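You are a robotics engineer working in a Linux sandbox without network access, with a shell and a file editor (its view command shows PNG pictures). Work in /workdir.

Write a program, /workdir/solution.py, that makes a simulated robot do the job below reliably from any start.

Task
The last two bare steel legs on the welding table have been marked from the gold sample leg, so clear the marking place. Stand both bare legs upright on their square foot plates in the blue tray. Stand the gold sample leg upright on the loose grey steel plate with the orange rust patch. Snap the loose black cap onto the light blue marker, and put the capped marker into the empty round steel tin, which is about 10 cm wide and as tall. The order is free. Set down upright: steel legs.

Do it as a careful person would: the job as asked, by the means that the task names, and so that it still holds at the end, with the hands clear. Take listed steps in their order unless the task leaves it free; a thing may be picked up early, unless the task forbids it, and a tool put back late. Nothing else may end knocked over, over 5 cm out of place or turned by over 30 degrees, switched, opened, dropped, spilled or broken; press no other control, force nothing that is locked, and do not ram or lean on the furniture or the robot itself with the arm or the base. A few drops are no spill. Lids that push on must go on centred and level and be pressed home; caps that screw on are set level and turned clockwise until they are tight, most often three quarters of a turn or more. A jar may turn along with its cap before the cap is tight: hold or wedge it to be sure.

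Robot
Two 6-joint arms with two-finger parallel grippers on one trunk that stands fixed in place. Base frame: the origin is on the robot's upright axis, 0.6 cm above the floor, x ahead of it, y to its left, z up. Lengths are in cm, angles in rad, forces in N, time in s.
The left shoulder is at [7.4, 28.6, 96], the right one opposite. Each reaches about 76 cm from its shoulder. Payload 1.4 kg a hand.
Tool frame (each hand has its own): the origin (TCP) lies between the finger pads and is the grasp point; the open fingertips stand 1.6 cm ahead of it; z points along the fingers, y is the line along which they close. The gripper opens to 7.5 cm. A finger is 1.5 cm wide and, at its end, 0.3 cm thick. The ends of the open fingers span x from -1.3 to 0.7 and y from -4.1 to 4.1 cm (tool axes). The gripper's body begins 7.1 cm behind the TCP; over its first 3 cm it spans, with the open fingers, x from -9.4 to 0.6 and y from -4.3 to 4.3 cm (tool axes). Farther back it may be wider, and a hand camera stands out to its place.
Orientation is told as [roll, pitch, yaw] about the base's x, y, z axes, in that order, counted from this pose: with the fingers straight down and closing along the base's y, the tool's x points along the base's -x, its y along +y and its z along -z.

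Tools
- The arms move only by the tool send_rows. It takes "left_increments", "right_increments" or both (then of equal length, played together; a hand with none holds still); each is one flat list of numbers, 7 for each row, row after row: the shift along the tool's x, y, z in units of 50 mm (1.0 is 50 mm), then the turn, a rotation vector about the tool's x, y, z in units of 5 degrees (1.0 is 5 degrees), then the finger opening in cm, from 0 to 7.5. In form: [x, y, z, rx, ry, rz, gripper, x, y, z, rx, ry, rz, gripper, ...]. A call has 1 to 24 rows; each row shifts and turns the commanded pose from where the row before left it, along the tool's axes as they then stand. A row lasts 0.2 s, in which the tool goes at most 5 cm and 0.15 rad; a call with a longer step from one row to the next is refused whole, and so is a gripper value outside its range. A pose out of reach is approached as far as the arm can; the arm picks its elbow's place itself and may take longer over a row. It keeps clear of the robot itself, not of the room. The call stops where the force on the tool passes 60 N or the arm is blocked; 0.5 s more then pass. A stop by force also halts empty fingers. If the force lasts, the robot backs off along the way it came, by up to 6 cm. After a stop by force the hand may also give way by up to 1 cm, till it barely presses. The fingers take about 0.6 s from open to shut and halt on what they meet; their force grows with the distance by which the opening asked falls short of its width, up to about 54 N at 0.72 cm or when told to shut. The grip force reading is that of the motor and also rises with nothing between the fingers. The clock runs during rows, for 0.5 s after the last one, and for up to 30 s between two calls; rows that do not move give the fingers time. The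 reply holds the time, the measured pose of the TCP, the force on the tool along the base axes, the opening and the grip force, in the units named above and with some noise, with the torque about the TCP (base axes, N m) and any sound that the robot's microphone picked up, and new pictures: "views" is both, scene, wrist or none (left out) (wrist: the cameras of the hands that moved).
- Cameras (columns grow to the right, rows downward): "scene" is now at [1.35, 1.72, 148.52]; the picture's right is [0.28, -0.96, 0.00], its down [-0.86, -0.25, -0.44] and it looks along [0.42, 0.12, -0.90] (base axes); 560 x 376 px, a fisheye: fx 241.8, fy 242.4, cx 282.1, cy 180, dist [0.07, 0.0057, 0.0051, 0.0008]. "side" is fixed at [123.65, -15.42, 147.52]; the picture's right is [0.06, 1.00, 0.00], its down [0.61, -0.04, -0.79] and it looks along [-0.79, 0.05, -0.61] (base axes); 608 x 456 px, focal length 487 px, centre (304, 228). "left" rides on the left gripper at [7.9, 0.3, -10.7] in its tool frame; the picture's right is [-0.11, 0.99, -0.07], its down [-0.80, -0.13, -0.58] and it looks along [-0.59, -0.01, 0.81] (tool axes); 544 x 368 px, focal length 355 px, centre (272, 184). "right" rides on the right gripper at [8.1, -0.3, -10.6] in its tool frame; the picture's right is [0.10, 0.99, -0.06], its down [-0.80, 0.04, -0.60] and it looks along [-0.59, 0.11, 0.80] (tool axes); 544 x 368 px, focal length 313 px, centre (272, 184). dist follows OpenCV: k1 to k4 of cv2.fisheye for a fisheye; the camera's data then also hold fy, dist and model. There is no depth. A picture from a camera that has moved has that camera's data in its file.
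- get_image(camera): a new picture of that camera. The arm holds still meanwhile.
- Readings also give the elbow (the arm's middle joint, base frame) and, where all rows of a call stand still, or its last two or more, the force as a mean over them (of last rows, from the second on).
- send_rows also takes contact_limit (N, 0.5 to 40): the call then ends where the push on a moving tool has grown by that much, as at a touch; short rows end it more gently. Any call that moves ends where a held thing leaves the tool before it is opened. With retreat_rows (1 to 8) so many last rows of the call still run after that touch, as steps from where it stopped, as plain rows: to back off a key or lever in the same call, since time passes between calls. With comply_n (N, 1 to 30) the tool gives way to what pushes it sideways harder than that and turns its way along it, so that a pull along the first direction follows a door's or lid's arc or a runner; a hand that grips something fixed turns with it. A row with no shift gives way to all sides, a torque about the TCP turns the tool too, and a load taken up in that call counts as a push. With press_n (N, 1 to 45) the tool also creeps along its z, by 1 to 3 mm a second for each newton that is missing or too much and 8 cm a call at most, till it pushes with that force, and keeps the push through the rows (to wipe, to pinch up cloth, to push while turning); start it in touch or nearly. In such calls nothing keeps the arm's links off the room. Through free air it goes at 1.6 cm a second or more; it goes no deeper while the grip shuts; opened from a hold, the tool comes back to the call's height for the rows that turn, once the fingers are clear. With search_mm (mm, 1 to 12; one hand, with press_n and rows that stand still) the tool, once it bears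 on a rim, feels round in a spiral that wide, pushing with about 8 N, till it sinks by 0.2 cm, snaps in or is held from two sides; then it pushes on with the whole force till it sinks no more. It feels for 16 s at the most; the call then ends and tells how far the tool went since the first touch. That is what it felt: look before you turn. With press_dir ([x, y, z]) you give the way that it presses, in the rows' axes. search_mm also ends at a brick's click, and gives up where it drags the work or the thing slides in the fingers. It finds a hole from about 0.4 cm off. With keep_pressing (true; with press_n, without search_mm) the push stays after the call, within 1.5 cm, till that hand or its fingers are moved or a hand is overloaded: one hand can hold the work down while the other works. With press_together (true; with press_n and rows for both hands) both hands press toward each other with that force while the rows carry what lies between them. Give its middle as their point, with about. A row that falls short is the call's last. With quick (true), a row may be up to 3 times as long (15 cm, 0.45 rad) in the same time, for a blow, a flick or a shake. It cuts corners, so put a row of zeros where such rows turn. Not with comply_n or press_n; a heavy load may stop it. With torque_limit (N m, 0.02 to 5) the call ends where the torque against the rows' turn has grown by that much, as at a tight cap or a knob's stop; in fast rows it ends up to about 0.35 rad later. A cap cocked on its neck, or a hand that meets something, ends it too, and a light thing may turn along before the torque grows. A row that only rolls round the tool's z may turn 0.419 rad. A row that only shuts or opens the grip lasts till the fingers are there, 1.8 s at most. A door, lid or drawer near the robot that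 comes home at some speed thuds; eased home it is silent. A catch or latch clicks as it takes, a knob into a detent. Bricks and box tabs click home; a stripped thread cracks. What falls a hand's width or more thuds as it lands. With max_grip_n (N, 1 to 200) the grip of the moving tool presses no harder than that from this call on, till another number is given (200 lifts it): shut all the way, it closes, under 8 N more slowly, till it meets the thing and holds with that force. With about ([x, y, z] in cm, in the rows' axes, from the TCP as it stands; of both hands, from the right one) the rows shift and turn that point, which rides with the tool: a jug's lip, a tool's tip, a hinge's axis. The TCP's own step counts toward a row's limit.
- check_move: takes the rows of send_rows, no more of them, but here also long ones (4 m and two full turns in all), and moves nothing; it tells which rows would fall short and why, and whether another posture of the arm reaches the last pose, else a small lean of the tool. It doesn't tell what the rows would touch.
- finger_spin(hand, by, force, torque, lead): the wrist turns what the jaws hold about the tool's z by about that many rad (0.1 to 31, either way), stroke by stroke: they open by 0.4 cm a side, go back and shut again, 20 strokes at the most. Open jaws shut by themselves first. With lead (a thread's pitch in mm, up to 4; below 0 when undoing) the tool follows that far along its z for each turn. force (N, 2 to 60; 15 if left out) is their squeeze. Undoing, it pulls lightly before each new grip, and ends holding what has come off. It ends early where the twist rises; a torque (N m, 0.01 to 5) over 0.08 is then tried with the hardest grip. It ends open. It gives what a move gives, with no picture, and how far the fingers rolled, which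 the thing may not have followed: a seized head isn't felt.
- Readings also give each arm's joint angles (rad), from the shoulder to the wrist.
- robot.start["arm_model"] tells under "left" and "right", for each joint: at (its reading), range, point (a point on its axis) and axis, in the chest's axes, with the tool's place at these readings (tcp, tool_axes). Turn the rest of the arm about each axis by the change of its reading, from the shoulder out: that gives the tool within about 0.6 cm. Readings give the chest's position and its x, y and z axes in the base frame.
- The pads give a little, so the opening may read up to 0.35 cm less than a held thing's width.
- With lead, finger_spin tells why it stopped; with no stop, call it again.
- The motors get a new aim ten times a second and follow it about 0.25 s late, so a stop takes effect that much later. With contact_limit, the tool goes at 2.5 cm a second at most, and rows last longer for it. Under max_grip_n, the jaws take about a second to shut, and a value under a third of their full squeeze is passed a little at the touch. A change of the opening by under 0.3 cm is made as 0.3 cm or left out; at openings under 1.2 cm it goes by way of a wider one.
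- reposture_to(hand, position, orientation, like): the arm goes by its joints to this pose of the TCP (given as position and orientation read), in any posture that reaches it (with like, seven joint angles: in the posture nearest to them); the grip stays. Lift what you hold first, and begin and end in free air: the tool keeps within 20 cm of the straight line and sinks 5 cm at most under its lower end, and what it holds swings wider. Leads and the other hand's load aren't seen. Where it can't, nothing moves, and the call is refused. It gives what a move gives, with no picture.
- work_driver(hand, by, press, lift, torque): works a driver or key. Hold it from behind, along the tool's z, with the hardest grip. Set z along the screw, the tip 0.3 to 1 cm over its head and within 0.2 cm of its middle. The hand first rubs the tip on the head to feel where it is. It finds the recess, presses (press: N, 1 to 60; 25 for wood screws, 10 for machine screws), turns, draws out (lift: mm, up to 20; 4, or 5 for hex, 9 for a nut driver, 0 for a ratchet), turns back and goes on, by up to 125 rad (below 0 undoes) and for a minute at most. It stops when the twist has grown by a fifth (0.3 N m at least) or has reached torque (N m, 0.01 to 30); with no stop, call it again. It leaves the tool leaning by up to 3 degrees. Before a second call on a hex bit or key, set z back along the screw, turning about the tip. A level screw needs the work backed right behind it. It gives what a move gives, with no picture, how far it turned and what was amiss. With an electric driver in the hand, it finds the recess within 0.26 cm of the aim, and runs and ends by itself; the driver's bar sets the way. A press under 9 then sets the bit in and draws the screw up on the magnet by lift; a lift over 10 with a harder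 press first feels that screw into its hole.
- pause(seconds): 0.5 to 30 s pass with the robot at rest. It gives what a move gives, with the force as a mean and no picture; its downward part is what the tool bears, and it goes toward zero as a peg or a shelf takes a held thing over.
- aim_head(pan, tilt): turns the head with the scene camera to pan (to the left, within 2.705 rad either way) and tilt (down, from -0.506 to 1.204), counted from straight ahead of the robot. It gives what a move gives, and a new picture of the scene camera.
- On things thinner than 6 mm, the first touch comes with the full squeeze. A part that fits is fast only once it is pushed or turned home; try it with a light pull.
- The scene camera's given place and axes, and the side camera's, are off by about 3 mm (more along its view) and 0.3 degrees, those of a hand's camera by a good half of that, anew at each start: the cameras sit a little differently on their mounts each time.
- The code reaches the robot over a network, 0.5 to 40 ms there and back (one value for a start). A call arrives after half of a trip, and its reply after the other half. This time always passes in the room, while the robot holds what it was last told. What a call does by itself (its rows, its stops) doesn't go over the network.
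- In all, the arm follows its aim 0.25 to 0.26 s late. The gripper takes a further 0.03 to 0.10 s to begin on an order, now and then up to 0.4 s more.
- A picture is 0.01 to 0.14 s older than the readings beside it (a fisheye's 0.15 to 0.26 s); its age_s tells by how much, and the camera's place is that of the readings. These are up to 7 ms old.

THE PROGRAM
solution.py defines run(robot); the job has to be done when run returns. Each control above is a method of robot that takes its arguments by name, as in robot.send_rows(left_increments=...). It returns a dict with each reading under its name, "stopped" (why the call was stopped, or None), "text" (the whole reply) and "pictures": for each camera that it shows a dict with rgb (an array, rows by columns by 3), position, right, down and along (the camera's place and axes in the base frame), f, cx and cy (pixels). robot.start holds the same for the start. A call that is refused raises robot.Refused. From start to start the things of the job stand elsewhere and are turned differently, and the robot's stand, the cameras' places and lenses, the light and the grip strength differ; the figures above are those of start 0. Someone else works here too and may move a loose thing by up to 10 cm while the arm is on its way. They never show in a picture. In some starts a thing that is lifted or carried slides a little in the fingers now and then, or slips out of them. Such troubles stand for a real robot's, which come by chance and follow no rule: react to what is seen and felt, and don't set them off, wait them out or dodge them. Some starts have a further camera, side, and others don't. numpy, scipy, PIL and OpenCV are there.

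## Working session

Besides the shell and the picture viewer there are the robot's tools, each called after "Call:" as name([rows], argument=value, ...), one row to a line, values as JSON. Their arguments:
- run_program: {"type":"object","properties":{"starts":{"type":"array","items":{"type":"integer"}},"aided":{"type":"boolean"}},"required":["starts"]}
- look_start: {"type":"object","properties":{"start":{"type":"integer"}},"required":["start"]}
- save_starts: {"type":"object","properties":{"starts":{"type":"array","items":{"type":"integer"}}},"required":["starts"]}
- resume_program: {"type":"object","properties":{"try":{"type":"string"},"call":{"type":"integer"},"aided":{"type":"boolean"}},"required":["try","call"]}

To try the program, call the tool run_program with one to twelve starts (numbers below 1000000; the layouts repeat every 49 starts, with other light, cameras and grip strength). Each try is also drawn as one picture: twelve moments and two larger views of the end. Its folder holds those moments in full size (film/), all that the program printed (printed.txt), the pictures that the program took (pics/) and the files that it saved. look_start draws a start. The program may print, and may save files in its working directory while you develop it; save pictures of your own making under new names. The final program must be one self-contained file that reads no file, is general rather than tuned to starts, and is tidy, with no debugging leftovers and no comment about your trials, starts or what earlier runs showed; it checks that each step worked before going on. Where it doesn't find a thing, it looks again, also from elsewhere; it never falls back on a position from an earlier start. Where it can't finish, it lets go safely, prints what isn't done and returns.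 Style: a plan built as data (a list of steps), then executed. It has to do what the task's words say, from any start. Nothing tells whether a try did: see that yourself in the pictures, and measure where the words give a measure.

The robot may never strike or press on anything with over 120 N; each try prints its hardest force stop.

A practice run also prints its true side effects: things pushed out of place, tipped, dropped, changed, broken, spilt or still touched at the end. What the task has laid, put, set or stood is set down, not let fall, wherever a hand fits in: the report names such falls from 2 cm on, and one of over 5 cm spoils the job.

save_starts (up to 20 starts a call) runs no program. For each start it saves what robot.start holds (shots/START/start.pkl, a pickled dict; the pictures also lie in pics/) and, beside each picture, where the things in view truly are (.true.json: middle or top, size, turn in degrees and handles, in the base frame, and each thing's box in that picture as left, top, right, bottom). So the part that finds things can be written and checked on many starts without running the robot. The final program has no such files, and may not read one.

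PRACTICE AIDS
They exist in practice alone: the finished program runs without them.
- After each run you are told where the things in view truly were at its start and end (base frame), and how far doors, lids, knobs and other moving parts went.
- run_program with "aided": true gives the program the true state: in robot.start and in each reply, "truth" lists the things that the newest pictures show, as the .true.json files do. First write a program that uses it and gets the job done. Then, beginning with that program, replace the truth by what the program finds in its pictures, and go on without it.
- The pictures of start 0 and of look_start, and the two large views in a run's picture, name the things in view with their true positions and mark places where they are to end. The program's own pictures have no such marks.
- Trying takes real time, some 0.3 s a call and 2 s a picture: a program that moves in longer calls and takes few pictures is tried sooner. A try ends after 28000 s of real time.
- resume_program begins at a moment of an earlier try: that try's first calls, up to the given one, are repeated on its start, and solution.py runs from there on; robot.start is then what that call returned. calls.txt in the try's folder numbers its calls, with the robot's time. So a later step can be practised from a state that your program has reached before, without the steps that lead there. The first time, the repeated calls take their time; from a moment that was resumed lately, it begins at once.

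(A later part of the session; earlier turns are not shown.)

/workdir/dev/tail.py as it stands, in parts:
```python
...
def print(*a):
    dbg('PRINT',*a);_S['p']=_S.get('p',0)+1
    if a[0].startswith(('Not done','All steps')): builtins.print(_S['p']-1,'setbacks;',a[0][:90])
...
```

View /workdir/runs/036_start433/film.png

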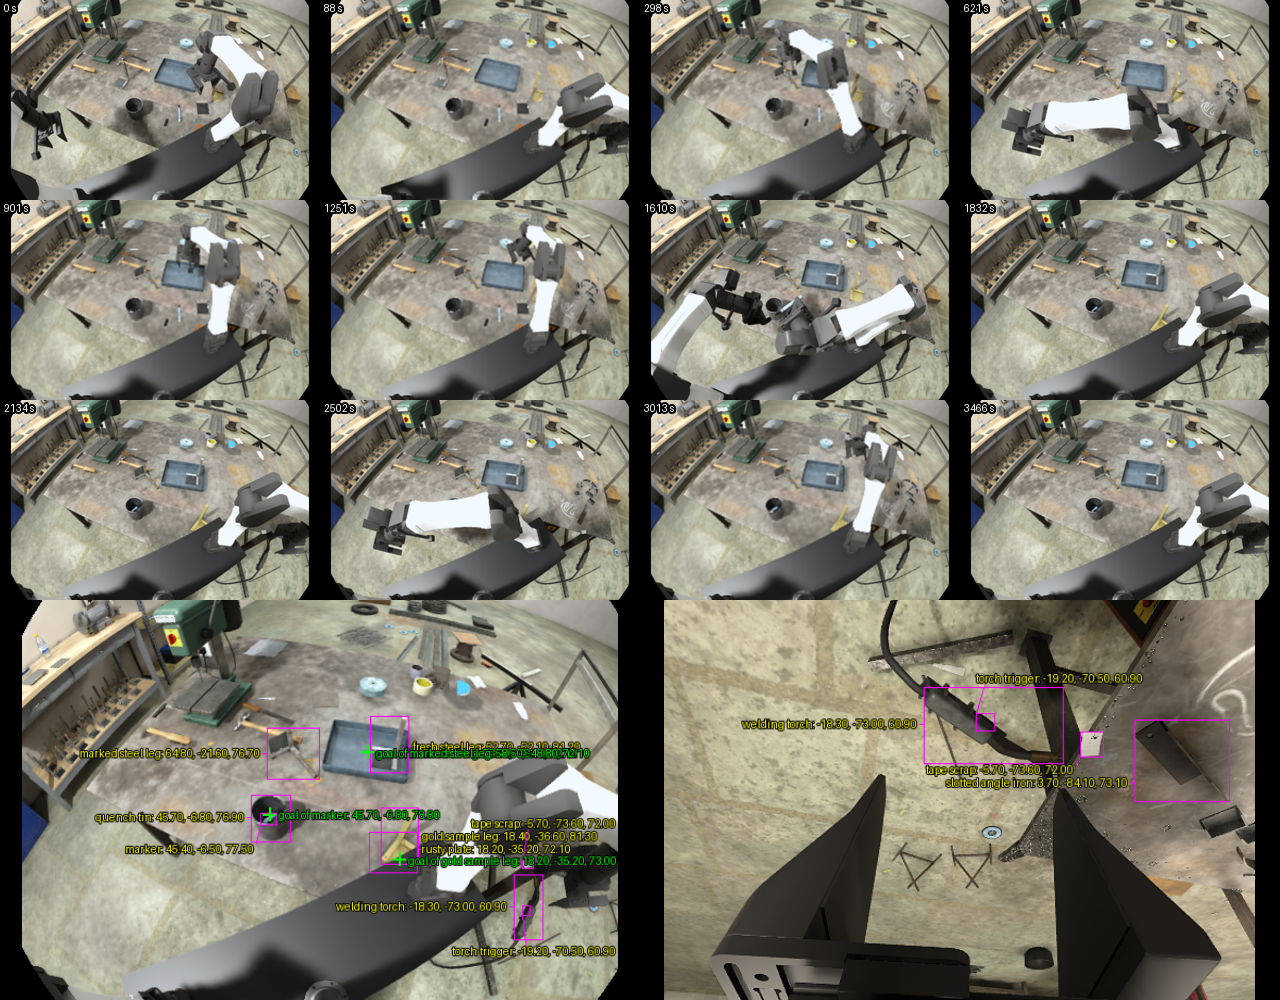

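```bash
cd /workdir && cat src/70_look.py
```

```text
# ---------------------------------------------------------------- going and looking

SIGHT = unit(np.array([0, -0.24, 1]))
LOW_CARRY, HIGH_CARRY = 2.0, 4.5


def swung_out(arm, reach, azimuth, tilt=0.25):
    """A pose of the tool a little over the shoulder's height; the azimuth counts away from the other arm."""
    base = flat(*arm.kinematics.base, np.sign(arm.kinematics.base[1]) * azimuth)
    return base @ hand_pose((reach, 0, 5), 0, tilt)


class Worker:
    """Moves the hands about, looks for things, and takes them up and sets them down."""

    def __init__(self, robot, kinds):
        self.link = Link(robot)
        self.scene = Scene(self.link, kinds)
        self.planner = Planner(self.scene)
        self.arms = self.planner.arms

    def travel(self, arm, goal):
        thing, start = arm.held, arm.aim
        floor = self.scene.table + (0 if self.planner.ground else OVER_ALL)
        space, heavy = self.scene.space_now(arm, floor), bool(thing and thing.heavy)
        space.solids += [Cluster(other.balls(hand_balls(other.gap))) for other in self.arms if other is not arm]
        if heavy:
            standing = floor + inv(thing.local)[2, 3]
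            start = shifted(start, (max(goal[2, 3], standing + HIGH_CARRY) - start[2, 3]) * UP)
        for gap in (1.8, 1.0) if thing else (5.0, 2.5, 1.0):
            poses = space.route(start, goal, gap, level=heavy)
            if poses is not None and heavy:
                heights = np.where(self.planner.inland(carried(poses, space.load)) > -1.5, LOW_CARRY, HIGH_CARRY)
                return self.carry(arm, replace(space, floor=-np.inf).lowered(poses, standing + heights - 0.3, 2.6))
            if poses is not None:
                return arm.follow(poses[1:])
        self.planner.shunned[arm].append(goal)
        raise Setback(f"there is no free way for the {arm.side} arm")

    def carry(self, arm, poses):
        """Take a leg along the poses, a few at a time, and watch whether it slides down in the fingers.
        If it catches on something or the grip changes, it has slid as well."""
        for part in (straight(arm.aim, poses[0], 1.5), *np.array_split(poses[1:], (len(poses) + 1) // 3)):
            before = arm.aim
            arm.follow(part)
            caught = arm.grip_changed() or norm(arm.error) > 2.8
            if caught:
                arm.follow([*part[::-1], before])
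            slide = 3 if caught else self.scene.slide_of(arm.held)
            if slide > 1.2:
                arm.move(shifted(arm.aim, slide * UP), 1)
                arm.held.slid(slide)
                arm.weigh()
                raise Setback(f"the {arm.held.name} slid or caught on something")

    def park(self, but=None):
        """Take the hands out of the way; one that holds a thing stays over the table."""
        for arm in self.arms:
            pose = swung_out(arm, 33, 0.75) if arm.held else swung_out(arm, 26, 2.2)
            if arm is not but and apart(arm.aim, pose)[0] > 5:
                self.travel(arm, pose)

    def go(self, arm, goal):
        self.park(but=arm)
        self.travel(arm, goal)

    def viewpoints(self, arm, target, shunned):
        """Tool poses, high over all things, from which the hand's camera faces the target; with their costs."""
        heading, tilt, height = grid(np.arange(0, 6.2, 0.15), np.arange(-0.3, 0.9, 0.1), (4.5, 8)).T
        poses = hand_pose(np.outer(self.scene.table + OVER_ALL + height, UP), heading, tilt)
        cameras = poses @ arm.camera
        rays = cameras[:, :3, :3] @ SIGHT
        distances = (target[2] - cameras[:, 2, 3]) / rays[:, 2]
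        eyes = target - distances[:, None] * rays
        poses = shifted(poses, eyes - cameras[:, :3, 3])
        costs = self.scene.space_now(arm, self.scene.table + OVER_ALL - 2).strain(poses[:, None]) + 3 * bool(arm.held)
        costs += 0.12 * distances + 0.25 * norm(arm.kinematics.angles(poses) - arm.goal, axis=1)
        blinds = self.scene.solids(but=[thing for thing in self.scene.resting() if norm(thing.place - target) < 4])
        for point in target + ring(3, 3, 0, 6):
            costs += 0.7 * np.any([solid.hides(eyes, point) for solid in blinds], 0)
        for eye in shunned:
            costs += 4 * np.exp(-(norm(eyes - eye, axis=1) / 14) ** 2)
        return poses, costs

    def look_at(self, target, shunned=(), arms=None):
        """Bring a hand's camera to bear on the target, away from the shunned viewpoints; tells which arm."""
        arms = arms or self.arms
        poses, costs = map(np.array, zip(*(self.viewpoints(arm, target, shunned) for arm in arms)))
        choice = cheapest(costs, "place to look from")
        arm = arms[choice[0]]
        arm.opening = 0 if arm.held else OPEN
        self.go(arm, poses[choice])
        return arm

    def confirm(self, thing):
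        """Whether a hand's camera shows the whole thing at or near its supposed place.
        Where it hasn't been seen before, that takes room for it, and one clear look or several fair ones."""
        scene, shunned, evidence = self.scene, [], 0
        least_shown = 0.45 if thing.kind is PLATE and scene.stacked_with(thing) else 0.65
        for attempt in range(4):
            arm = self.look_at(thing.place, shunned)
            before = thing.place
            match = scene.update(arm.side, thing)[thing]
            stayed, state = norm(thing.place - before) < 2.5, scene.estimate.mean
            evidence = stayed * evidence + match.evidence
            if thing.unmoved(state):
                credible = evidence > -0.03
            else:
                credible = evidence > 0.08 and not scene.intrudes(thing, state)
            thing.sure = bool(match.merit > 0.44 and match.shown > least_shown and stayed and credible)
            if thing.sure:
                thing.last_seen = thing.pose
            if thing.sure or attempt and match.merit < 0.38:
                break
            shunned.append((arm.pose @ arm.camera)[:3, 3])
        return thing.sure

    def overviews(self):
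        """Pictures from the head. Where the things lie off to one side, the arm on that side
        hides some of them, so it is then swung across the front."""
        self.park()
        yield self.scene.view("scene")
        for arm in self.arms:
            if not arm.held and self.scene.middle()[1] / arm.kinematics.base[1] > 0.8:
                self.go(arm, swung_out(arm, 55, -1.15, 0.75))
                yield self.scene.view("scene")

    def spot(self, view, thing):
        """Poses, best first, where the head's picture seems to show a thing whose place isn't known."""
        scene, trials = self.scene, []
        for score, pose in scene.guesses(view, thing, scene.middle(), 70, scene.resting())[:7]:
            thing.rests(pose, 1.0)
            trials.append((score + 2 * scene.match(view, thing, scene.estimate.mean).merit, pose))
            thing.lose()
        return [pose for score, pose in best_first(trials)[:3] if score > 0.9]

    def hiding_places(self, views, thing):
        """Places to search, beginning near where the thing was and with those that the head's pictures hide."""
        middle = self.scene.middle()
        places = middle + grid(span(45, 15), span(45, 15), [0])
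        places = places[SHELF.distance(places + 8 * UP) > -2]
        around = places[:, None] + ring(8, 8, 0)
        shown = np.any([view.shows(apply(inv(view.told_pose), around)) for view in views], 0)
        hidden = ~shown | SHELF.hides(around, self.scene.head)
        start = 0.6 * middle if thing.last_seen is None else thing.last_seen[:3, 3]
        return places[np.argsort(norm((places - start)[:, :2], axis=1) - 20 * hidden.mean(1))[:20]]

    def locate(self, thing):
        """Get a close look at the thing: where it was, where the head sees it, or wherever a hand does."""
        self.free_hands(but=[arm.held for arm in self.arms if arm.held and not arm.held.heavy])
        if thing.known and self.confirm(thing):
            return
        thing.lose()
        overviews = []
        for view in self.overviews():
            overviews.append(view)
            for pose in self.spot(view, thing):
                thing.rests(pose, 1.0)
                if self.confirm(thing):
                    return
                thing.lose()
        for place in self.hiding_places(overviews, thing):
            with suppress(Setback):
                view = self.scene.view(self.look_at(place).side)
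                self.scene.check(view)
                if self.scene.seek(view, thing, place, 26).good and self.confirm(thing):
                    return
            thing.lose()
        raise Setback(f"the {thing.name} is nowhere to be seen")

    def overlook(self, view, things):
        """Note those of the things that the head's picture shows."""
        new = [thing for thing in things if not thing.known]
        for thing in new:
            for pose in self.spot(view, thing)[:1]:
                thing.rests(pose, 1.0)
        for thing, match in self.scene.check(view).items():
            if thing in new and match.merit < 0.36:
                thing.lose()

    def calibrate(self, arm):
        """Learn anew how the arm's readings err, from a clear view of the things; tells whether there was one."""
        estimate = self.scene.estimate
        places = [thing.place for thing in self.scene.resting()]
        places.sort(key=lambda place: norm(place - arm.kinematics.base))
        arm.forget()
        for group in filter(None, (places, places[:4], places[:2], places[:1], places[1:2])):
            with suppress(Setback):
                view = self.scene.view(self.look_at(np.mean(group, 0), arms=[arm]).side)
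                before = estimate.mean.copy(), estimate.covariance.copy()
                if sum(match.weight for match in self.scene.check(view).values() if match.good) > 0.23:
                    return True
                estimate.mean, estimate.covariance = before
        return False

    def recalibrate(self):
        if self.planner.ground:
            self.free_hands()
            self.park()
            self.scene.update("scene")
            for arm in self.arms:
                self.calibrate(arm)

    def survey(self):
        """Find the first thing and then all others with the head, and make sure of each with a hand's camera."""
        things = list(self.scene.things.values())
        for view in self.overviews():
            self.overlook(view, things[:1])
            self.overlook(self.scene.view("scene"), things)
        in_doubt = [arm for arm in self.arms if not self.calibrate(arm)]
        for thing in sorted(things, key=lambda thing: not thing.known):
            if not thing.sure:
                self.locate(thing)
        for arm in in_doubt:
            self.calibrate(arm)
        self.planner.note_ground()

    def recheck(self, arm, thing, must_see=True):
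        """Refine the thing's place from where the arm stands; a setback if it is no longer there."""
        before = thing.pose
        for camera in (arm.side, "scene"):
            match = self.scene.update(camera)[thing]
            distance, angle = apart(before, thing.pose)
            if distance > 2.5 or angle > 0.3 and thing.kind.period > 1:
                raise Setback(f"the {thing.name} has moved")
            if match.good or match.shown > 0.2 and match.merit > 0.3 + 0.15 * match.shown:
                return
            faint = thing.kind is PLATE and camera == "scene"
            must_see = must_see or not faint and match.shown > 0.5 and match.merit < 0.22 + 0.15 * match.shown
        if must_see:
            thing.sure = False
            raise Setback(f"the {thing.name} isn't seen in its place")

    def take(self, arm, thing, grasp):
        grip = thing.kind.grip
        arm.opening = grip.opening
        self.go(arm, backed(thing.pose @ grasp))
        self.recheck(arm, thing)
        goal = thing.pose @ grasp
        arm.move(backed(goal, 5))
        arm.move(goal if grip.weight else shifted(goal, 0.8 * UP), 1)
        arm.settle()
        if not grip.weight and arm.touch(0.8):
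            self.scene.felt_table(arm)
        arm.fingers(0)
        if not 0.8 < arm.gap < 2.5:
            self.planner.shunned[arm].append(goal)
            self.let_go(arm, grip.opening)
            raise Setback(f"the fingers missed the {thing.name}")
        thing.held_by(arm, grasp)
        arm.lift_point = apply(thing.local, [grip.balance])[0]
        arm.follow([arm.aim] * 3, grip.weight)
        arm.move(shifted(arm.aim, (LOW_CARRY if grip.weight else LIFT) * UP), 0.7)
        if grip.weight:
            arm.weigh()
            if arm.grip_changed() and arm.touch(0, 5):
                self.let_go(arm, grip.opening)
                raise Setback(f"the {thing.name} slid in the fingers")

    def let_go(self, arm, opening):
        arm.follow([arm.aim] * 3, 0.0)
        arm.unload()
        if arm.held:
            arm.held.left(0.7)
        arm.fingers(opening)
        arm.move(backed(arm.aim), 1)

    def put(self, arm, goals, support=None):
        """Set the held thing down at the best of the goals, which go with the support if that has shifted."""
        thing = arm.held
        grasp = inv(thing.local)
        costs, = self.planner.strain(arm, thing, grasp[None], goals)
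        pose = goals.poses[cheapest(costs, f"place for the {thing.name}")]
        self.go(arm, shifted(pose @ grasp, goals.hover * UP))
        if support:
            before = support.pose
            self.recheck(arm, support, must_see=False)
            pose = support.pose @ inv(before) @ pose
        hover = shifted(pose @ grasp, goals.hover * UP)
        arm.move(hover)
        arm.settle(0.2)
        weight, landed = arm.lift, arm.touch(goals.hover, 5.5)
        excess = thing.place[2] - pose[2, 3]
        if not landed or support and excess > 2.6:
            arm.move(shifted(hover, 2 * UP), lift=weight)
            if landed:
                thing.slid(min(excess, 3))
                support.sure = False
            raise Setback(f"the {thing.name} didn't come down where it should")
        self.let_go(arm, goals.opening or thing.kind.grip.opening)
        self.scene.check(self.scene.view(arm.side))

    def free_hands(self, but=()):
        for arm in self.arms:
            if arm.held and arm.held not in but:
                self.put(arm, self.planner.on_table(arm.held))

    def fetch(self, things, finishes):
        """Get the things into the hands, with grasps that suit what is to come. For each way to go on,
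        finishes tells what it costs with each thing, by arm and grasp."""
        self.free_hands(but=things)
        for thing in things:
            thing.sure = False
        for _ in range(4 * len(things)):
            for thing in things:
                if not (thing.holder or thing.sure):
                    self.locate(thing)
            ways = [list(map(self.planner.choose, things, tables)) for tables in finishes()]
            best, = cheapest(np.array([sum(choice.cost for choice in way) for way in ways]), "fitting grasp")
            due = [choice for choice in ways[best] if choice.stop or not choice.thing.holder]
            if not due:
                return
            choice = min(due, key=lambda choice: not choice.stop)
            if choice.arm.held is not choice.thing:
                self.free_hands(but=[thing for thing in things if thing is not choice.arm.held])
                self.take(choice.arm, choice.thing, choice.grasp)
            if choice.stop:
                self.put(choice.arm, choice.stop)
            elif len(due) == 1:
                return
        raise Setback("no fitting grasp was got")

    def bring(self, thing, goals, support):
        """Put the thing at one of the goals on the support; these are worked out anew as the scene changes."""
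        if not (support.sure and thing.holder and thing.heavy):
            self.locate(support)
        self.fetch([thing], lambda: [[self.planner.leaving(thing, goals()).min(-1, initial=np.inf)]])
        self.put(thing.holder, goals(), support)

    def recover(self):
        """After a setback: note what has left the fingers, and draw the hands back."""
        for arm in self.arms:
            if arm.held and arm.gap < 0.6:
                arm.held.left(1.5)
                arm.unload()
                arm.move(backed(arm.aim, 3))

    def withdraw(self):
        """Set down what is held, on a free place or else right below, and take the hands away."""
        with suppress(Setback):
            self.recover()
            self.free_hands()
        for arm in self.arms:
            with suppress(Setback):
                self.recover()
                if arm.held and arm.touch(arm.held.place[2] - self.scene.table):
                    self.let_go(arm, arm.held.kind.grip.opening)
        with suppress(Setback):
            self.park()
```

```bash
cd /workdir && cat src/60_plan.py
```

```text
# ---------------------------------------------------------------- choosing grasps and places

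LIFT = 3.0
OVER_ALL = LEG_HEIGHT + 1
CAP_ON_MARKER = flat(SEATED, 0, 0, np.pi)
DRAWN_OFF = frame(-5 * UP)
HARDEST_PRESS = 42
MOST_GIVE = 0.49  # rad; a joint that stays much farther behind its command counts as blocked
FOOT_CORNERS = grid((-4.8, 4.8), (-4.8, 4.8), [0])


def backed(poses, distance=7.0):
    """The tool drawn back and up from a grasp."""
    return shifted(poses, distance * unit(0.5 * UP - poses[..., :3, 2]))


@dataclass
class Goals:
    """Poses that a thing may be given, with their costs; it comes down to them from the hover height."""
    poses: np.ndarray
    costs: np.ndarray
    hover: float = LIFT
    opening: float = None

    def __post_init__(self):
        usable = np.isfinite(self.costs)
        self.poses, self.costs = self.poses[usable], self.costs[usable]


@dataclass
class Choice:
    """A way to take a thing; with a stop, it is set down at one of those places and taken anew."""
    cost: float
    thing: Thing
    arm: Arm
    grasp: np.ndarray
    stop: Goals = None


def foot_gaps(first, second):
    """The gap between the feet of two legs, for each pair of their poses."""
    def one_way(a, b):
        corners = apply(inv(a)[:, None] @ b, FOOT_CORNERS)[..., :2]
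        return np.maximum(corners.min(-2), -corners.max(-2)).max(-1) - 4.8
    return np.maximum(one_way(first, second), one_way(second, first).T)


class Planner:
    """Weighs the ways to take and to leave things. Cost tables run over arm, grasp and pose."""

    def __init__(self, scene):
        self.scene, self.arms = scene, list(scene.arms.values())
        self.ground, self.chance = None, np.random.default_rng(0)
        self.shunned = {arm: [] for arm in self.arms}

    def note_ground(self):
        """Between the places where the things have been seen to stand, there is table."""
        feet = [thing.place + thing.kind.core * ring(1, 1, 0) for thing in self.scene.resting()]
        self.ground = ConvexHull(np.vstack(feet)[:, :2])

    def inland(self, points):
        """How far within the known ground the outermost of each set of points lies."""
        return -(points[..., :2] @ self.ground.equations[:, :2].T + self.ground.equations[:, 2]).max((-1, -2))

    def room(self, thing, poses, hover, support=None):
        """The thing's clearance at each pose; on its way down, it may pass a little closer."""
        solids = self.scene.solids(but=[thing, support])
        low, high = (clearance(carried(shifted(poses, z * UP), thing.kind.grip.balls), solids) for z in (0, hover))
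        return np.minimum(low, high + 0.7)

    def on_table(self, thing, step=4.0):
        places = grid(*(np.arange(low, high, step) for low, high in zip(self.ground.min_bound, self.ground.max_bound)))
        poses = flat(*places.T[..., None], self.scene.table + thing.kind.rest, np.arange(0, 6.2, 0.3)).reshape(-1, 4, 4)
        inland = self.inland(carried(poses, thing.kind.grip.balls))
        costs = 0.4 * pinch(inland, -1, 3) if thing.heavy else 2 * pinch(inland, -6, 3)
        spots = Goals(poses, costs + 0.03 * norm(poses[:, :3, 3] - thing.place, axis=1))
        return Goals(spots.poses, spots.costs + pinch(self.room(thing, spots.poses, LIFT), 1.5, 4.5))

    def on_support(self, leg, support, poses, costs, hover):
        poses = support.pose @ poses
        return Goals(poses, costs + pinch(self.room(leg, poses, hover, support), 0.6, 3), hover, 5.0)

    def on_plate(self, leg, plate):
        """The plate may jut out over the table's edge, so the leg's weight is kept over known ground."""
        x, y, yaw = grid(span(3, 1.5), span(1.6, 0.8), np.arange(24) * np.pi / 12).T
        poses = flat(x, y, PLATE_TOP, yaw)
        overhang = (abs(apply(poses, FOOT_CORNERS)[..., :2]) - (7.5, 5.5)).max((1, 2))
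        outboard = np.maximum(1 - self.inland(apply(plate.pose @ poses, [leg.kind.grip.balance])), 0)
        return self.on_support(leg, plate, poses, 5 * (overhang + 0.7) + 0.5 * abs(x) + 2 * outboard, LIFT)

    def in_tray(self, leg, tray):
        x, y, yaw = grid((-7.5, -6, -3, 0, 3, 6, 7.5), (-5.4, -3, 0, 3, 5.4), np.arange(24) * np.pi / 12).T
        poses = flat(x, y, TRAY_FLOOR, yaw)
        margin = ((13.5, 10.5) - abs(apply(poses, FOOT_CORNERS)[..., :2])).min((1, 2))
        return self.on_support(leg, tray, poses, 1.5 * pinch(margin, 0.2, 2.4), 6.0)

    def sharing_tray(self, leg, tray, next_leg):
        """Places in the tray, each dearer by the best place that it leaves for the next leg."""
        goals, later = self.in_tray(leg, tray), self.in_tray(next_leg, tray)
        leaving = self.leaving(next_leg, later)
        taking = self.taking(next_leg)
        costs = (leaving + np.minimum(taking, next_leg.kind.grip.costs + 4)[..., None]).min((0, 1))
        left = (costs + pinch(foot_gaps(goals.poses, later.poses), 0.9, 3)).min(1, initial=30)
        return replace(goals, costs=goals.costs + left - left.min(initial=30))

    def in_tin(self, tin):
        """The capped marker standing aslant on the tin's floor, on either end."""
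        yaw, slope, flipped = grid(np.arange(0, 6.2, 0.26), (1.05, 1.2, 1.35), (0, 1)).T
        from_end = flat(np.where(flipped, CAPPED_END, MARKER_HALF), 0, 0, np.pi * flipped)
        foot = frame((-2.2, 0, TIN_FLOOR + 0.8), turn(np.outer(-slope, (0, 1, 0))))
        return Goals(tin.pose @ flat(0, 0, 0, yaw) @ foot @ from_end, 4 * (slope - 1.05), TIN_HEIGHT + 1, 3.0)

    def strain(self, arm, thing, grasps, goals):
        """The cost, by grasp and goal, of having the hand there and of coming and going.
        It is higher near the tool poses that have led to a setback."""
        tools = (goals.poses @ grasps[:, None]).reshape(-1, 4, 4)
        ways = np.stack([tools, backed(tools), shifted(tools, goals.hover * UP)], 1)
        costs = self.scene.space(arm, goals.opening or thing.kind.grip.opening, but=[thing]).strain(ways)
        for pose in self.shunned[arm]:
            costs += 3 * np.exp(-norm((ways - pose) * (1.5, 1.5, 1.5, 0.15), axis=(2, 3)).min(1) ** 2)
        return costs.reshape(len(grasps), -1) + goals.costs

    def leaving(self, thing, goals, grasps=None):
        grasps = thing.kind.grip.grasps if grasps is None else grasps
        return np.array([self.strain(arm, thing, grasps, goals) for arm in self.arms])

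    def taking(self, thing):
        if thing.holder:
            costs = np.full((len(self.arms), len(thing.kind.grip.grasps)), np.inf)
            costs[self.arms.index(thing.holder), thing.grasp] = 0
            return costs
        return self.leaving(thing, Goals(thing.pose[None], np.zeros(1)))[..., 0] + thing.kind.grip.costs

    def capping(self, marker, cap):
        """For each way to share out marker and cap between the arms, what each grasp costs:
        they are held square, near the back, with the hands leaning away from each other."""
        costs = []
        for thing, back, least_tilt in ((marker, -3, 0.0), (cap, 0, 0.2)):
            grip = thing.kind.grip
            heading, tilt, _ = hand_turns(grip.grasps)
            fit = (abs(heading) < 0.1) & (grip.costs < ROUGH) & (grip.grasps[:, 0, 3] < back)
            costs.append(np.where(fit, 0.5 * pinch(tilt, least_tilt, 0.5), np.inf))
        only = np.where(np.eye(2), 0, np.inf)[..., None]
        return [(costs[0] + first, costs[1] + second) for first, second in (only, only[::-1])]

    def meeting(self, marker, cap):
        """Poses, high over all things, in which the two hands hold the cap seated on the marker.
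        The hands stand off to either side of the head's line of sight, and so clear of each other."""
        x, y, z, yaw, slope = grid((28, 34, 40), span(12, 6), (7, 13), span(0.6, 0.2), span(0.4, 0.2)).T
        yaw = yaw - np.sign(marker.holder.kinematics.base[1]) * np.pi / 2
        axes = flat(x, y, self.scene.table + OVER_ALL + z, yaw) @ nudge(np.outer(slope, (0, 0, 0, 0, 1, 0)))
        _, beside, above = apply(inv(axes), [self.scene.head])[:, 0].T
        rolls = np.outer((-1, 1), np.arange(0.7, 1.55, 0.1)).reshape(-1, 1)
        poses = axes @ nudge((rolls - np.arctan2(beside, above))[..., None] * (0, 0, 0, 1, 0, 0))
        tools, costs = [], []
        for thing, seats, play in ((marker, poses, (-4, 4)), (cap, poses @ CAP_ON_MARKER, [])):
            arm, seats = thing.holder, seats.reshape(-1, 4, 4)
            space = self.scene.space(arm, OPEN, self.scene.table + OVER_ALL, but=[marker, cap])
            ways = seats[:, None] @ frame([(0, 0, 0), *grid([-5], play, play)]) @ inv(thing.local)
            ways = np.hstack([ways, ways[:, :1] @ DRAWN_OFF])
            angles = arm.kinematics.angles(ways[:, 0])
            give = HARDEST_PRESS * arm.kinematics.torques(angles, thing.local[:3, 3], seats[:, :3, 0]) / STIFFNESS
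            strain = (space.strain(ways) + pinch(space.margin(angles + give), -0.03, 0.1)
                      + 22 * np.maximum(abs(give).max(1), MOST_GIVE))
            tools.append(ways[:, 0].reshape(poses.shape))
            costs.append(strain.reshape(len(rolls), -1))
        joints = apply(axes, [(SEATED, 0, 0)])
        sights = joints[:, 0] - self.scene.head
        behind = self.scene.head + sights * (self.scene.table - self.scene.head[2]) / sights[:, 2:]
        backdrop = np.any([solid.hides(behind, self.scene.head) for solid in self.scene.solids(but=[marker, cap])], 0)
        by_place = 1.5 * backdrop - 0.1 * self.inland(joints).clip(-15, 0) + self.chance.uniform(0, 0.6, len(axes))
        costs = ((costs[0] + by_place)[:, None] + costs[1] + 0.5 * pinch(abs(rolls), 0.6, 1.3)
                 + np.where(rolls * rolls.T < 0, 0, np.inf)[..., None])
        first, second, axis = cheapest(costs, "place for the hands to meet")
        return tools[0][first, axis], tools[1][second, axis]

    def choose(self, thing, finish):
        """The best way to take the thing, given what it costs to finish with each arm and grasp."""
        taking = self.taking(thing)
        costs, stop = taking + finish, None
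        least = taking.min() + (finish + thing.kind.grip.costs).min() + 2.5
        if costs.min() > least:
            spots = self.on_table(thing, 6.0 if thing.heavy else 4.0)
            between = self.leaving(thing, replace(spots, costs=0 * spots.costs))
            onward = (between + (finish + thing.kind.grip.costs)[..., None]).min((0, 1)) + spots.costs + 2.5
            relayed = taking + (between + onward).min(-1, initial=np.inf)
            if relayed.min() < costs.min():
                costs, stop = relayed, replace(spots, costs=onward)
        arm, grasp = np.unravel_index(costs.argmin(), costs.shape)
        return Choice(costs.min(), thing, self.arms[arm], thing.kind.grip.grasps[grasp], stop)


def cheapest(costs, what):
    if not np.isfinite(costs).any():
        raise Setback(f"there is no {what}")
    return np.unravel_index(costs.argmin(), costs.shape)
```

```bash
cd /workdir && sed -n 55,100p runs/036_start433/calls.txt | tr '\n' ';' ; echo; python3 - <<'E'
import json,glob
for f in sorted(glob.glob('runs/036_start433/pics/*.json'), key=lambda f:int(f.split('/')[-1].split('_')[0]))[:70]:
    j=json.load(open(f))
    if 'scene' not in f: print(f.split('/')[-1], j['position'], j['along'])
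E
```

```text
55 188.7 s send_rows;56 190.1 s send_rows;57 190.1 s get_image;58 196.5 s send_rows;59 197.8 s send_rows;60 203.2 s send_rows;61 208.6 s send_rows;62 212.7 s send_rows;63 212.7 s get_image;64 219.2 s send_rows;65 224.5 s send_rows;66 228.6 s send_rows;67 234.0 s send_rows;68 237.5 s send_rows;69 237.5 s get_image;70 242.9 s send_rows;71 242.9 s get_image;72 249.3 s send_rows;73 249.3 s get_image;74 251.0 s send_rows;75 253.2 s send_rows;76 254.3 s send_rows;77 255.5 s send_rows;78 256.8 s send_rows;79 258.7 s send_rows;80 260.4 s send_rows;81 262.2 s send_rows;82 263.7 s send_rows;83 266.1 s send_rows;84 266.1 s get_image;85 267.9 s send_rows;86 267.9 s get_image;87 269.6 s send_rows;88 269.7 s get_image;89 271.4 s send_rows;90 271.4 s get_image;91 273.2 s send_rows;92 273.2 s get_image;93 274.5 s send_rows;94 275.2 s reposture_to;95 276.9 s send_rows;96 282.1 s send_rows;97 282.1 s get_image;98 286.4 s send_rows;99 286.5 s get_image;100 292.9 s send_rows;
000_left.json [21.9, 31.28, 111.98] [0.5932, -0.0266, -0.8046]
000_side.json [101.52, -8.61, 168.09] [-0.5697, -0.1377, -0.8102]
000_right.json [18.27, -38.09, 112.05] [0.5579, 0.0415, -0.8288]
030_left.json [31.53, 1.23, 100.99] [0.3007, -0.809, -0.5051]
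039_right.json [42.54, -25.05, 107.78] [-0.0703, -0.2936, -0.9533]
043_right.json [40.28, -32.72, 102.45] [0.6509, -0.389, -0.652]
047_right.json [35.73, -25.28, 107.41] [-0.1281, -0.3378, -0.9325]
050_right.json [35.69, -59.06, 107.4] [-0.2678, -0.0766, -0.9605]
056_right.json [40.36, -11.17, 100.14] [0.8574, 0.1712, -0.4853]
060_right.json [19.06, -33.03, 105.24] [0.416, -0.4551, -0.7873]
062_right.json [27.7, -16.39, 104.03] [0.5961, 0.3275, -0.7331]
065_right.json [16.83, -25.9, 105.45] [0.5601, 0.2236, -0.7977]
067_right.json [19.83, -17.53, 105.1] [0.4046, 0.4416, -0.8007]
071_right.json [37.64, -7.7, 106.62] [-0.4039, 0.1042, -0.9088]
080_right.json [25.54, -20.49, 107.83] [-0.1105, -0.2654, -0.9578]
088_left.json [21.7, 0.6, 100.82] [-0.0891, -0.9073, -0.4109]
096_right.json [37.59, -43.13, 102.88] [0.7577, -0.0499, -0.6507]
098_right.json [46.37, -25.09, 100.3] [0.6901, 0.5314, -0.4913]
100_right.json [61.02, -23.8, 82.7] [0.6652, 0.6648, 0.3399]
113_right.json [65.41, -20.36, 83.78] [0.6569, 0.6696, 0.3466]
115_right.json [63.64, -22.47, 83.14] [0.7861, 0.5216, 0.3317]
117_right.json [62.03, -24.67, 83.0] [0.8763, 0.3504, 0.3308]
119_right.json [60.26, -26.69, 83.01] [0.9285, 0.167, 0.3316]
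121_right.json [58.31, -28.36, 83.01] [0.9428, -0.0248, 0.3324]
127_right.json [37.89, -39.4, 103.22] [0.7342, -0.1659, -0.6584]
129_right.json [31.64, -57.88, 101.65] [0.7765, 0.3023, -0.5529]
131_right.json [46.97, -40.39, 100.75] [0.8152, 0.3148, -0.4862]
134_right.json [46.43, -20.85, 100.92] [0.848, -0.2027, -0.4897]
141_right.json [24.02, -51.08, 104.14] [0.6843, -0.1334, -0.717]
143_right.json [35.53, -37.44, 104.18] [0.2687, -0.6227, -0.7349]
147_right.json [37.38, -47.48, 102.81] [0.6066, 0.4826, -0.6319]
149_right.json [36.41, -20.68, 103.24] [0.644, -0.3916, -0.6573]
155_right.json [30.94, -37.78, 104.36] [0.369, -0.5725, -0.7322]
157_right.json [18.07, -59.36, 102.66] [0.7575, 0.1772, -0.6283]
160_right.json [47.25, -36.45, 100.28] [0.8632, 0.046, -0.5027]
162_right.json [47.82, -26.37, 100.7] [0.8505, 0.1787, -0.4948]
164_right.json [41.61, -20.48, 102.07] [0.6967, -0.4262, -0.5769]
166_right.json [38.3, -13.55, 101.91] [0.7877, -0.2059, -0.5807]
169_right.json [41.95, -57.08, 99.22] [0.9012, 0.187, -0.391]
171_right.json [48.67, -29.03, 99.05] [0.7265, 0.5634, -0.3934]
173_right.json [37.23, -50.97, 101.76] [0.8167, 0.0558, -0.5744]
175_right.json [45.53, -26.22, 102.01] [0.5596, 0.6059, -0.5653]
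178_right.json [31.76, -42.02, 104.31] [0.6422, 0.2616, -0.7205]
180_right.json [34.68, -32.78, 104.17] [0.5312, 0.4403, -0.7239]
182_right.json [31.5, -45.19, 104.33] [0.6695, -0.1395, -0.7297]
184_right.json [44.6, -49.34, 99.31] [0.8463, -0.3436, -0.4071]
191_left.json [45.32, 24.25, 101.83] [0.1729, -0.8499, -0.4977]
198_right.json [32.54, -61.27, 100.37] [0.8781, -0.0609, -0.4747]
205_left.json [47.05, 20.06, 100.55] [0.863, -0.2947, -0.4104]
207_left.json [41.47, 17.34, 103.51] [0.7739, -0.2666, -0.5745]
214_right.json [37.22, -32.99, 107.95] [-0.1569, -0.2365, -0.9589]
216_right.json [36.34, -18.11, 107.96] [-0.0304, -0.2809, -0.9593]
218_right.json [32.56, -49.07, 103.18] [0.5839, -0.4763, -0.6575]
222_right.json [34.01, -8.29, 103.4] [0.5175, 0.547, -0.658]
225_right.json [38.31, -35.9, 103.19] [0.641, -0.3892, -0.6616]
231_right.json [22.63, -50.39, 104.18] [0.6812, -0.1397, -0.7187]
233_right.json [37.04, -35.71, 104.24] [0.1668, -0.664, -0.7289]
236_right.json [39.85, -50.37, 102.86] [0.5306, 0.5773, -0.6205]
239_right.json [36.58, -20.59, 103.18] [0.6369, -0.3984, -0.6601]
245_right.json [31.26, -38.03, 104.36] [0.3719, -0.572, -0.7311]
```

```bash
cd /workdir && cat src/20_space.py
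```

```text
# ---------------------------------------------------------------- shapes and free space

AMPLE = 6.0


@dataclass
class Solid:
    """A box, with its upright corners rounded; with a wall, a tube open at both ends."""
    pose: np.ndarray
    half: np.ndarray
    corner: float = 0.0
    wall: float = 0.0

    def at(self, pose):
        return Solid(pose @ self.pose, self.half, self.corner, self.wall)

    def distance(self, points):
        beyond = abs((points - self.pose[:3, 3]) @ self.pose[:3, :3]) - self.half
        around = corner_distance(beyond[..., 0] + self.corner, beyond[..., 1] + self.corner) - self.corner
        if self.wall:
            around = abs(around + self.wall / 2) - self.wall / 2
        return corner_distance(around, beyond[..., 2])

    def hides(self, points, eye):
        """Whether the box lies between the eye and each point."""
        origin = (eye - self.pose[:3, 3]) @ self.pose[:3, :3]
        rays = (points - eye) @ self.pose[:3, :3] + 1e-9
        low, high = (0.03 - self.half - origin) / rays, (self.half - 0.03 - origin) / rays
        enter, leave = np.minimum(low, high).max(-1), np.maximum(low, high).min(-1)
        return (enter < leave) & (enter < 1) & (leave > 0)


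@dataclass
class Cluster:
    """Balls (x, y, z, radius) as one solid."""
    balls: np.ndarray

    def distance(self, points):
        return (norm(points[..., None, :] - self.balls[:, :3], axis=-1) - self.balls[:, 3]).min(-1)


def corner_distance(a, b):
    return np.hypot(np.maximum(a, 0), np.maximum(b, 0)) + np.minimum(np.maximum(a, b), 0)


def block(low, high, corner=0.0, wall=0.0):
    return Solid(frame(np.add(low, high) / 2), np.subtract(high, low) / 2, corner, wall)


def beads(a, b, count):
    """A row of balls (x, y, z, radius) from a to b."""
    return np.linspace(a, b, count)


def clearance(balls, solids, floor=-np.inf):
    """Least gap between each set of balls and the solids or the floor, up to AMPLE."""
    centres, radii = balls[..., :3], balls[..., 3]
    middles = centres.mean(1)
    sizes = (norm(centres - middles[:, None], axis=-1) + radii).max(1)
    gaps = np.minimum((centres[..., 2] - radii - floor).min(1), AMPLE)
    for solid in solids:
        near = solid.distance(middles) - sizes < gaps
        gaps[near] = np.minimum(gaps[near], (solid.distance(centres[near]) - radii[near]).min(1))
    return gaps


def carried(pose, balls):
    centres = apply(pose, balls[:, :3])
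    return np.concatenate([centres, np.broadcast_to(balls[:, 3:], centres.shape[:-1] + (1,))], -1)


SHELF = block((-10, -42.5, 77), (16.3, 42.5, 85.8))
TRUNK = [SHELF, block((-7, -3, 85), (-1, 3, 160), 3),
         block((2, 26, 85), (10, 34, 100), 4), block((2, -34, 85), (10, -26, 100), 4)]
FINGER_BALLS = np.array([
    (-0.2, 0.15, 0.85, 0.75), (-0.6, 0.3, -0.7, 1.3), (-0.4, 0.6, -2.6, 1.3), (-2.5, 0.6, -2.8, 1.4),
    (-0.6, 1.5, -5.2, 1.8), (-3.2, 1.5, -5.0, 1.8), (-5.8, 1.5, -5.6, 1.7), (-8.3, 1.5, -6.3, 1.6)])
PALM_BALLS = np.vstack([
    grid((-7.8, -4.4, -1.0), (-2.8, 0, 2.8), [-8.3], [1.9]),
    beads((-4.4, 0, -11, 3.2), (-4.4, 0, -18, 3.3), 3),
    beads((1, 0, -12, 1.0), (6, 0, -12, 1.0), 3), (8.9, 0, -11.9, 2.1)])


def hand_balls(opening):
    finger = FINGER_BALLS + (0, opening / 2, 0, 0)
    return np.vstack([finger, finger * (1, -1, 1, 1), PALM_BALLS])


def link_balls(kinematics, angles):
    """Balls that cover the arm from the shoulder to the wrist's motor."""
    (shoulder, elbow, pitch, wrist), hinge, _ = kinematics.chain(angles)
    centres = [shoulder + part * (elbow - shoulder) for part in (0.1, 0.3, 0.55, 0.8)]
    centres += [elbow + part * (pitch - elbow) for part in (0, 0.25, 0.5, 0.75, 1)]
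    centres = np.stack(centres + [wrist + 6.5 * hinge], -2)
    radii = np.array([4.0, 4.0, 4.0, 4.5, 8.0, 7.5, 6.0, 5.0, 4.6, 4.0])[:, None]
    return np.concatenate([centres, np.broadcast_to(radii, centres.shape[:-1] + (1,))], -1)


def through(stations, to_poses):
    """Tool poses about 2 cm apart along the stations, given in coordinates that to_poses reads."""
    def at(parts):
        return to_poses(np.transpose([np.interp(parts, range(len(stations)), column) for column in stations.T]))

    parts = np.linspace(0, len(stations) - 1, 17)
    steps = np.diff(at(parts), axis=0)
    lengths = np.cumsum([0, *np.maximum(norm(steps[:, :3, 3], axis=1), 20 * norm(steps[:, :3, :3], axis=(1, 2)))])
    return at(np.interp(np.linspace(0, lengths[-1], int(lengths[-1] / 2) + 2), lengths, parts))


@dataclass
class Space:
    """Where one arm, with this opening and load, may go among the solids and over the floor."""
    kinematics: Kinematics
    offsets: np.ndarray
    solids: list
    floor: float
    opening: float
    load: np.ndarray = None

    def margins(self, angles):
        return self.kinematics.margins(angles - self.offsets * (1, 1, 0, 1, 1, 1))

    def margin(self, angles):
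        return self.margins(angles).min(-1)

    def room(self, poses, angles):
        """Clearance of arm, hand and load at each tool pose."""
        parts = [carried(poses, balls) for balls in (hand_balls(self.opening), self.load) if balls is not None]
        shoulder, elbow = (point[:, None] for point in self.kinematics.chain(angles)[0][:2])
        hand = np.concatenate(parts, 1)
        offsets, upper = hand[..., :3] - shoulder, elbow - shoulder
        along = np.clip(dot(offsets, upper) / dot(upper, upper), 0, 1)[..., None]
        own = (norm(offsets - along * upper, axis=-1) - hand[..., 3] - 3.5).min(1)
        parts.append(link_balls(self.kinematics, angles)[:, 3:])
        return np.min([own] + [clearance(balls, self.solids, self.floor) for balls in parts], 0)

    def strain(self, ways):
        """How awkward each row of tool poses is: 0 at best, infinite where it can't be had."""
        strain = np.zeros(len(ways))
        for poses in np.swapaxes(ways, 0, 1):
            able = np.isfinite(strain)
            strain[able] = np.maximum(strain[able], pinch(self.margin(self.kinematics.angles(poses[able])), 0.05, 0.4))
        able = np.isfinite(strain)
        room = [self.room(poses, self.kinematics.angles(poses)) for poses in np.swapaxes(ways[able], 0, 1)]
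        strain[able] += pinch(np.min(room, 0), 0.3, 3.5)
        return strain

    def polar(self, pose):
        """The wrist's reach and azimuth, and the tool's height and turns."""
        x, y, _ = apply(pose, [self.kinematics.wrist])[0] - self.kinematics.base
        heading, tilt, lean = hand_turns(pose)
        azimuth = np.arctan2(y, x)
        return np.array([np.hypot(x, y), azimuth, pose[2, 3], wrap(heading - azimuth), tilt, lean])

    def from_polar(self, states):
        reach, azimuth, z, heading, tilt, lean = states.T
        x, y, _ = self.kinematics.base
        poses = hand_pose(np.c_[x + reach * np.cos(azimuth), y + reach * np.sin(azimuth), z],
                          heading + azimuth, tilt, lean)
        return shifted(poses, poses[:, :3, :3] @ self.kinematics.wrist * (-1, -1, 0))

    def ways(self, start, goal, level, tries=300):
        """Ways with ever wider detours, round the arm's axis or by its joints. Level ones keep the tilt."""
        styles = [(self.polar, self.from_polar, (8, 0.25, 3, 0.6, 0, 0))] if level else [
            (self.polar, self.from_polar, (8, 0.25, 9, 0.5, 0.4, 0.1)),
            (self.kinematics.angles, self.kinematics.pose, (0.25, 0.25, -0.3, 0.3, 0.3, 0.4))]
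        chance = np.random.default_rng(0)
        detours = chance.normal(size=(tries, 3, 6)) * 0.6 + chance.normal(size=(tries, 1, 6)) * 0.8
        detours[..., 2] = abs(detours[..., 2])
        for detour in detours * np.linspace(0, 1.6, tries)[:, None, None]:
            for to_state, to_poses, spread in styles:
                a, b = to_state(start), to_state(goal)
                yield through(np.vstack([a, a + np.outer((0.12, 0.5, 0.88), b - a) + detour * spread, b]), to_poses)

    def route(self, start, goal, gap, level=False):
        """A short way that keeps this gap, as tool poses, or None."""
        ends = np.array([start, goal])
        slack = np.minimum(0.03, self.margins(self.kinematics.angles(ends)).min(0) - 0.02)
        first, last = self.room(ends, self.kinematics.angles(ends))
        for poses in self.ways(start, goal, level) if last > -0.7 else ():
            angles = self.kinematics.angles(poses)
            if (self.margins(angles) < slack).any() or abs(np.diff(angles, axis=0)).max() > 0.35:
                continue
            growth = 0.07 * gap * np.arange(len(poses))
            needed = np.minimum(gap, np.minimum(first + growth, last + growth[::-1]) - 0.4)
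            if (self.room(poses, angles) >= needed).all():
                return poses
        return None

    def lowered(self, poses, heights, gap):
        """The way sunk toward these heights wherever that leaves the gap; its end stays."""
        drops, free = np.zeros(len(poses)), np.arange(len(poses)) < len(poses) - 1
        for drop in np.arange(0.5, 6, 0.5):
            sunk = shifted(poses, -drop * UP)
            angles = self.kinematics.angles(sunk)
            free &= (sunk[:, 2, 3] > heights) & (self.margin(angles) > 0.03) & (self.room(sunk, angles) > gap)
            drops += 0.5 * free
        steps = abs(np.subtract.outer(range(len(poses)), range(len(poses))))
        return shifted(poses, np.outer(-(drops + 1.5 * steps).min(1), UP))
```

```bash
cd /workdir && P=runs/036_start433/pics; python3 dev/viz.py 3 0.7 $P/098_right.png $P/113_right.png $P/117_right.png $P/121_right.png $P/162_right.png $P/171_right.png; sed -n '/^ROUGH/,$p' src/25_things.py
```

```text
ROUGH = 2.0  # the least cost of a grasp that leaves the thing's pose in doubt


def fingertip_drop(tilt):
    """How far the fingertips reach below the TCP."""
    return 1.55 * np.cos(tilt) + 0.75 * abs(np.sin(tilt))


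def rod_grip(start, end, radius, places):
    """From both sides at one of these places, with the fingertips on the table; in a tight spot askew or leaning."""
    plain = grid(places, (0, np.pi), np.arange(-0.2, 0.75, 0.15), [0], [0], [0])
    rough = grid(places, (0, np.pi), (-0.1, 0.25, 0.6), span(0.5, 0.5), span(0.17, 0.17), [ROUGH])
    x, heading, tilt, skew, lean, extra = np.vstack([plain, rough]).T
    behind = (fingertip_drop(tilt) - radius) / np.cos(tilt)
    grasps = hand_pose(np.outer(x, (1, 0, 0)), heading + skew, tilt, lean) @ frame(np.outer(-behind, UP))
    balls, bulk = (beads((start + radius, 0, 0, radius), (end - radius, 0, 0, radius), round((end - start) / step))
                   for step in (1, 0.3))
    return Grip(grasps, abs(tilt - 0.5) + extra + abs(skew) + 5 * abs(lean), 4.0, balls, bulk)


@dataclass(frozen=True, eq=False)
class Cue:
    """The tint weighs brightness, redness and blueness so that the marked points score
    about 1 more than this part of the plain ones."""
    tint: tuple
    marked: np.ndarray
    plain: np.ndarray
    part: float = 0.6


@dataclass(frozen=True, eq=False)
class Kind:
    """Shape and looks; the plain points of the first cue lie on the table."""
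    outline: object
    solids: list
    cues: tuple
    core: float
    rest: float = 0.0
    period: float = 2 * np.pi
    grip: Grip = None
    floor: float = 0.0


ON_FOOT, ON_POST = grid((-1.5, 0.8, 3), (-1.5, 0.8, 3), [0.2]), POST + grid([0], [0], range(3, 18, 2))
ON_BARREL, ON_PLATE = grid(np.linspace(-5.5, 2.5, 9), [0], [0]), grid((-6.3, -5, 5, 6.3), (-4.4, 4.4), [PLATE_TOP])
BARE_LEG = Kind(lambda eye: unhidden(LEG_EDGES, LEG_SOLIDS[:3], eye), LEG_SOLIDS,
                (Cue((-1.5, -9, 2), ON_FOOT, ring(8, 8, 0)), Cue((0, 7, -3), ON_POST, ON_FOOT)), 4, grip=leg_grip())
GOLD_LEG = replace(BARE_LEG, cues=(Cue((0, -2, -5), ON_FOOT, ring(8, 8, 0)),
                                   Cue((0, -2, -5), ON_POST, ring(4, 4, 11) + POST)))
TRAY = Kind(lambda eye: unhidden(TRAY_EDGES, TRAY_SOLIDS, eye), TRAY_SOLIDS,
            (Cue((0, -4, 4), grid(span(12, 6), (-9, -3, 3, 9), [2]), ring(22, 19, 2)),),
            11, period=np.pi, floor=TRAY_FLOOR)
PLATE = Kind(lambda eye: PLATE_EDGES, PLATE_SOLIDS,
             (Cue((0, -15, 0), ON_PLATE, ring(11, 9, 0)), Cue((0, 3, -0.3), ring(1.5, 1, PLATE_TOP, 6), ON_PLATE)),
             5, period=np.pi, floor=PLATE_TOP)
TIN = Kind(tin_outline, TIN_SOLIDS,
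           (Cue((-1.1, 0, 0), np.vstack([ring(3.8, 3.8, z, 8) for z in (1, 9.5)]), ring(9, 9, 5)),), 5, period=0.1)
MARKER = Kind(lambda eye: np.vstack([turned_outline(BARREL, eye, (-1, 1)), turned_outline(NOSE, eye, ())]),
              rod(-MARKER_HALF, MARKER_HALF, MARKER_RADIUS),
              (Cue((0.6, -4.5, 4.5), ON_BARREL, ring(7, 2.4, 0) - (1.5, 0, 0), 0.85),
               Cue((-1, 0, 0), grid((3.8, 4.2, 4.6), [0], [0]), ON_BARREL)), 1, MARKER_RADIUS,
              grip=rod_grip(-MARKER_HALF, MARKER_HALF, MARKER_RADIUS, (-4.5, -1)))
CAPPED_MARKER = replace(
    MARKER, solids=rod(-MARKER_HALF, CAPPED_END, CAP_RADIUS), rest=0.72,
    grip=rod_grip(-MARKER_HALF, CAPPED_END, 0.72, (-4.5, -1, SEATED + 0.9)),
    outline=lambda eye: np.vstack([turned_outline(BARREL, eye, (-1, 1)),
                                   turned_outline(CAP_PROFILE[::-1] * (-1, 1) + (SEATED, 0), eye, (1,))]))
CAP = Kind(lambda eye: turned_outline(CAP_PROFILE, eye, (-1, 1)), rod(-CAP_HALF, CAP_HALF, CAP_RADIUS),
           (Cue((-1, 0, 0), grid(span(1.8, 0.6), [0], [0]), ring(4, 2.4, 0)),
            Cue((-2, 0, 0), grid(span(1.8, 0.6), [0], [0]), ring(3.6, 2, 0, 24), 0.97)), 0.7, CAP_RADIUS, np.pi,
           rod_grip(-CAP_HALF, CAP_HALF, CAP_RADIUS, [-0.9]))
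```

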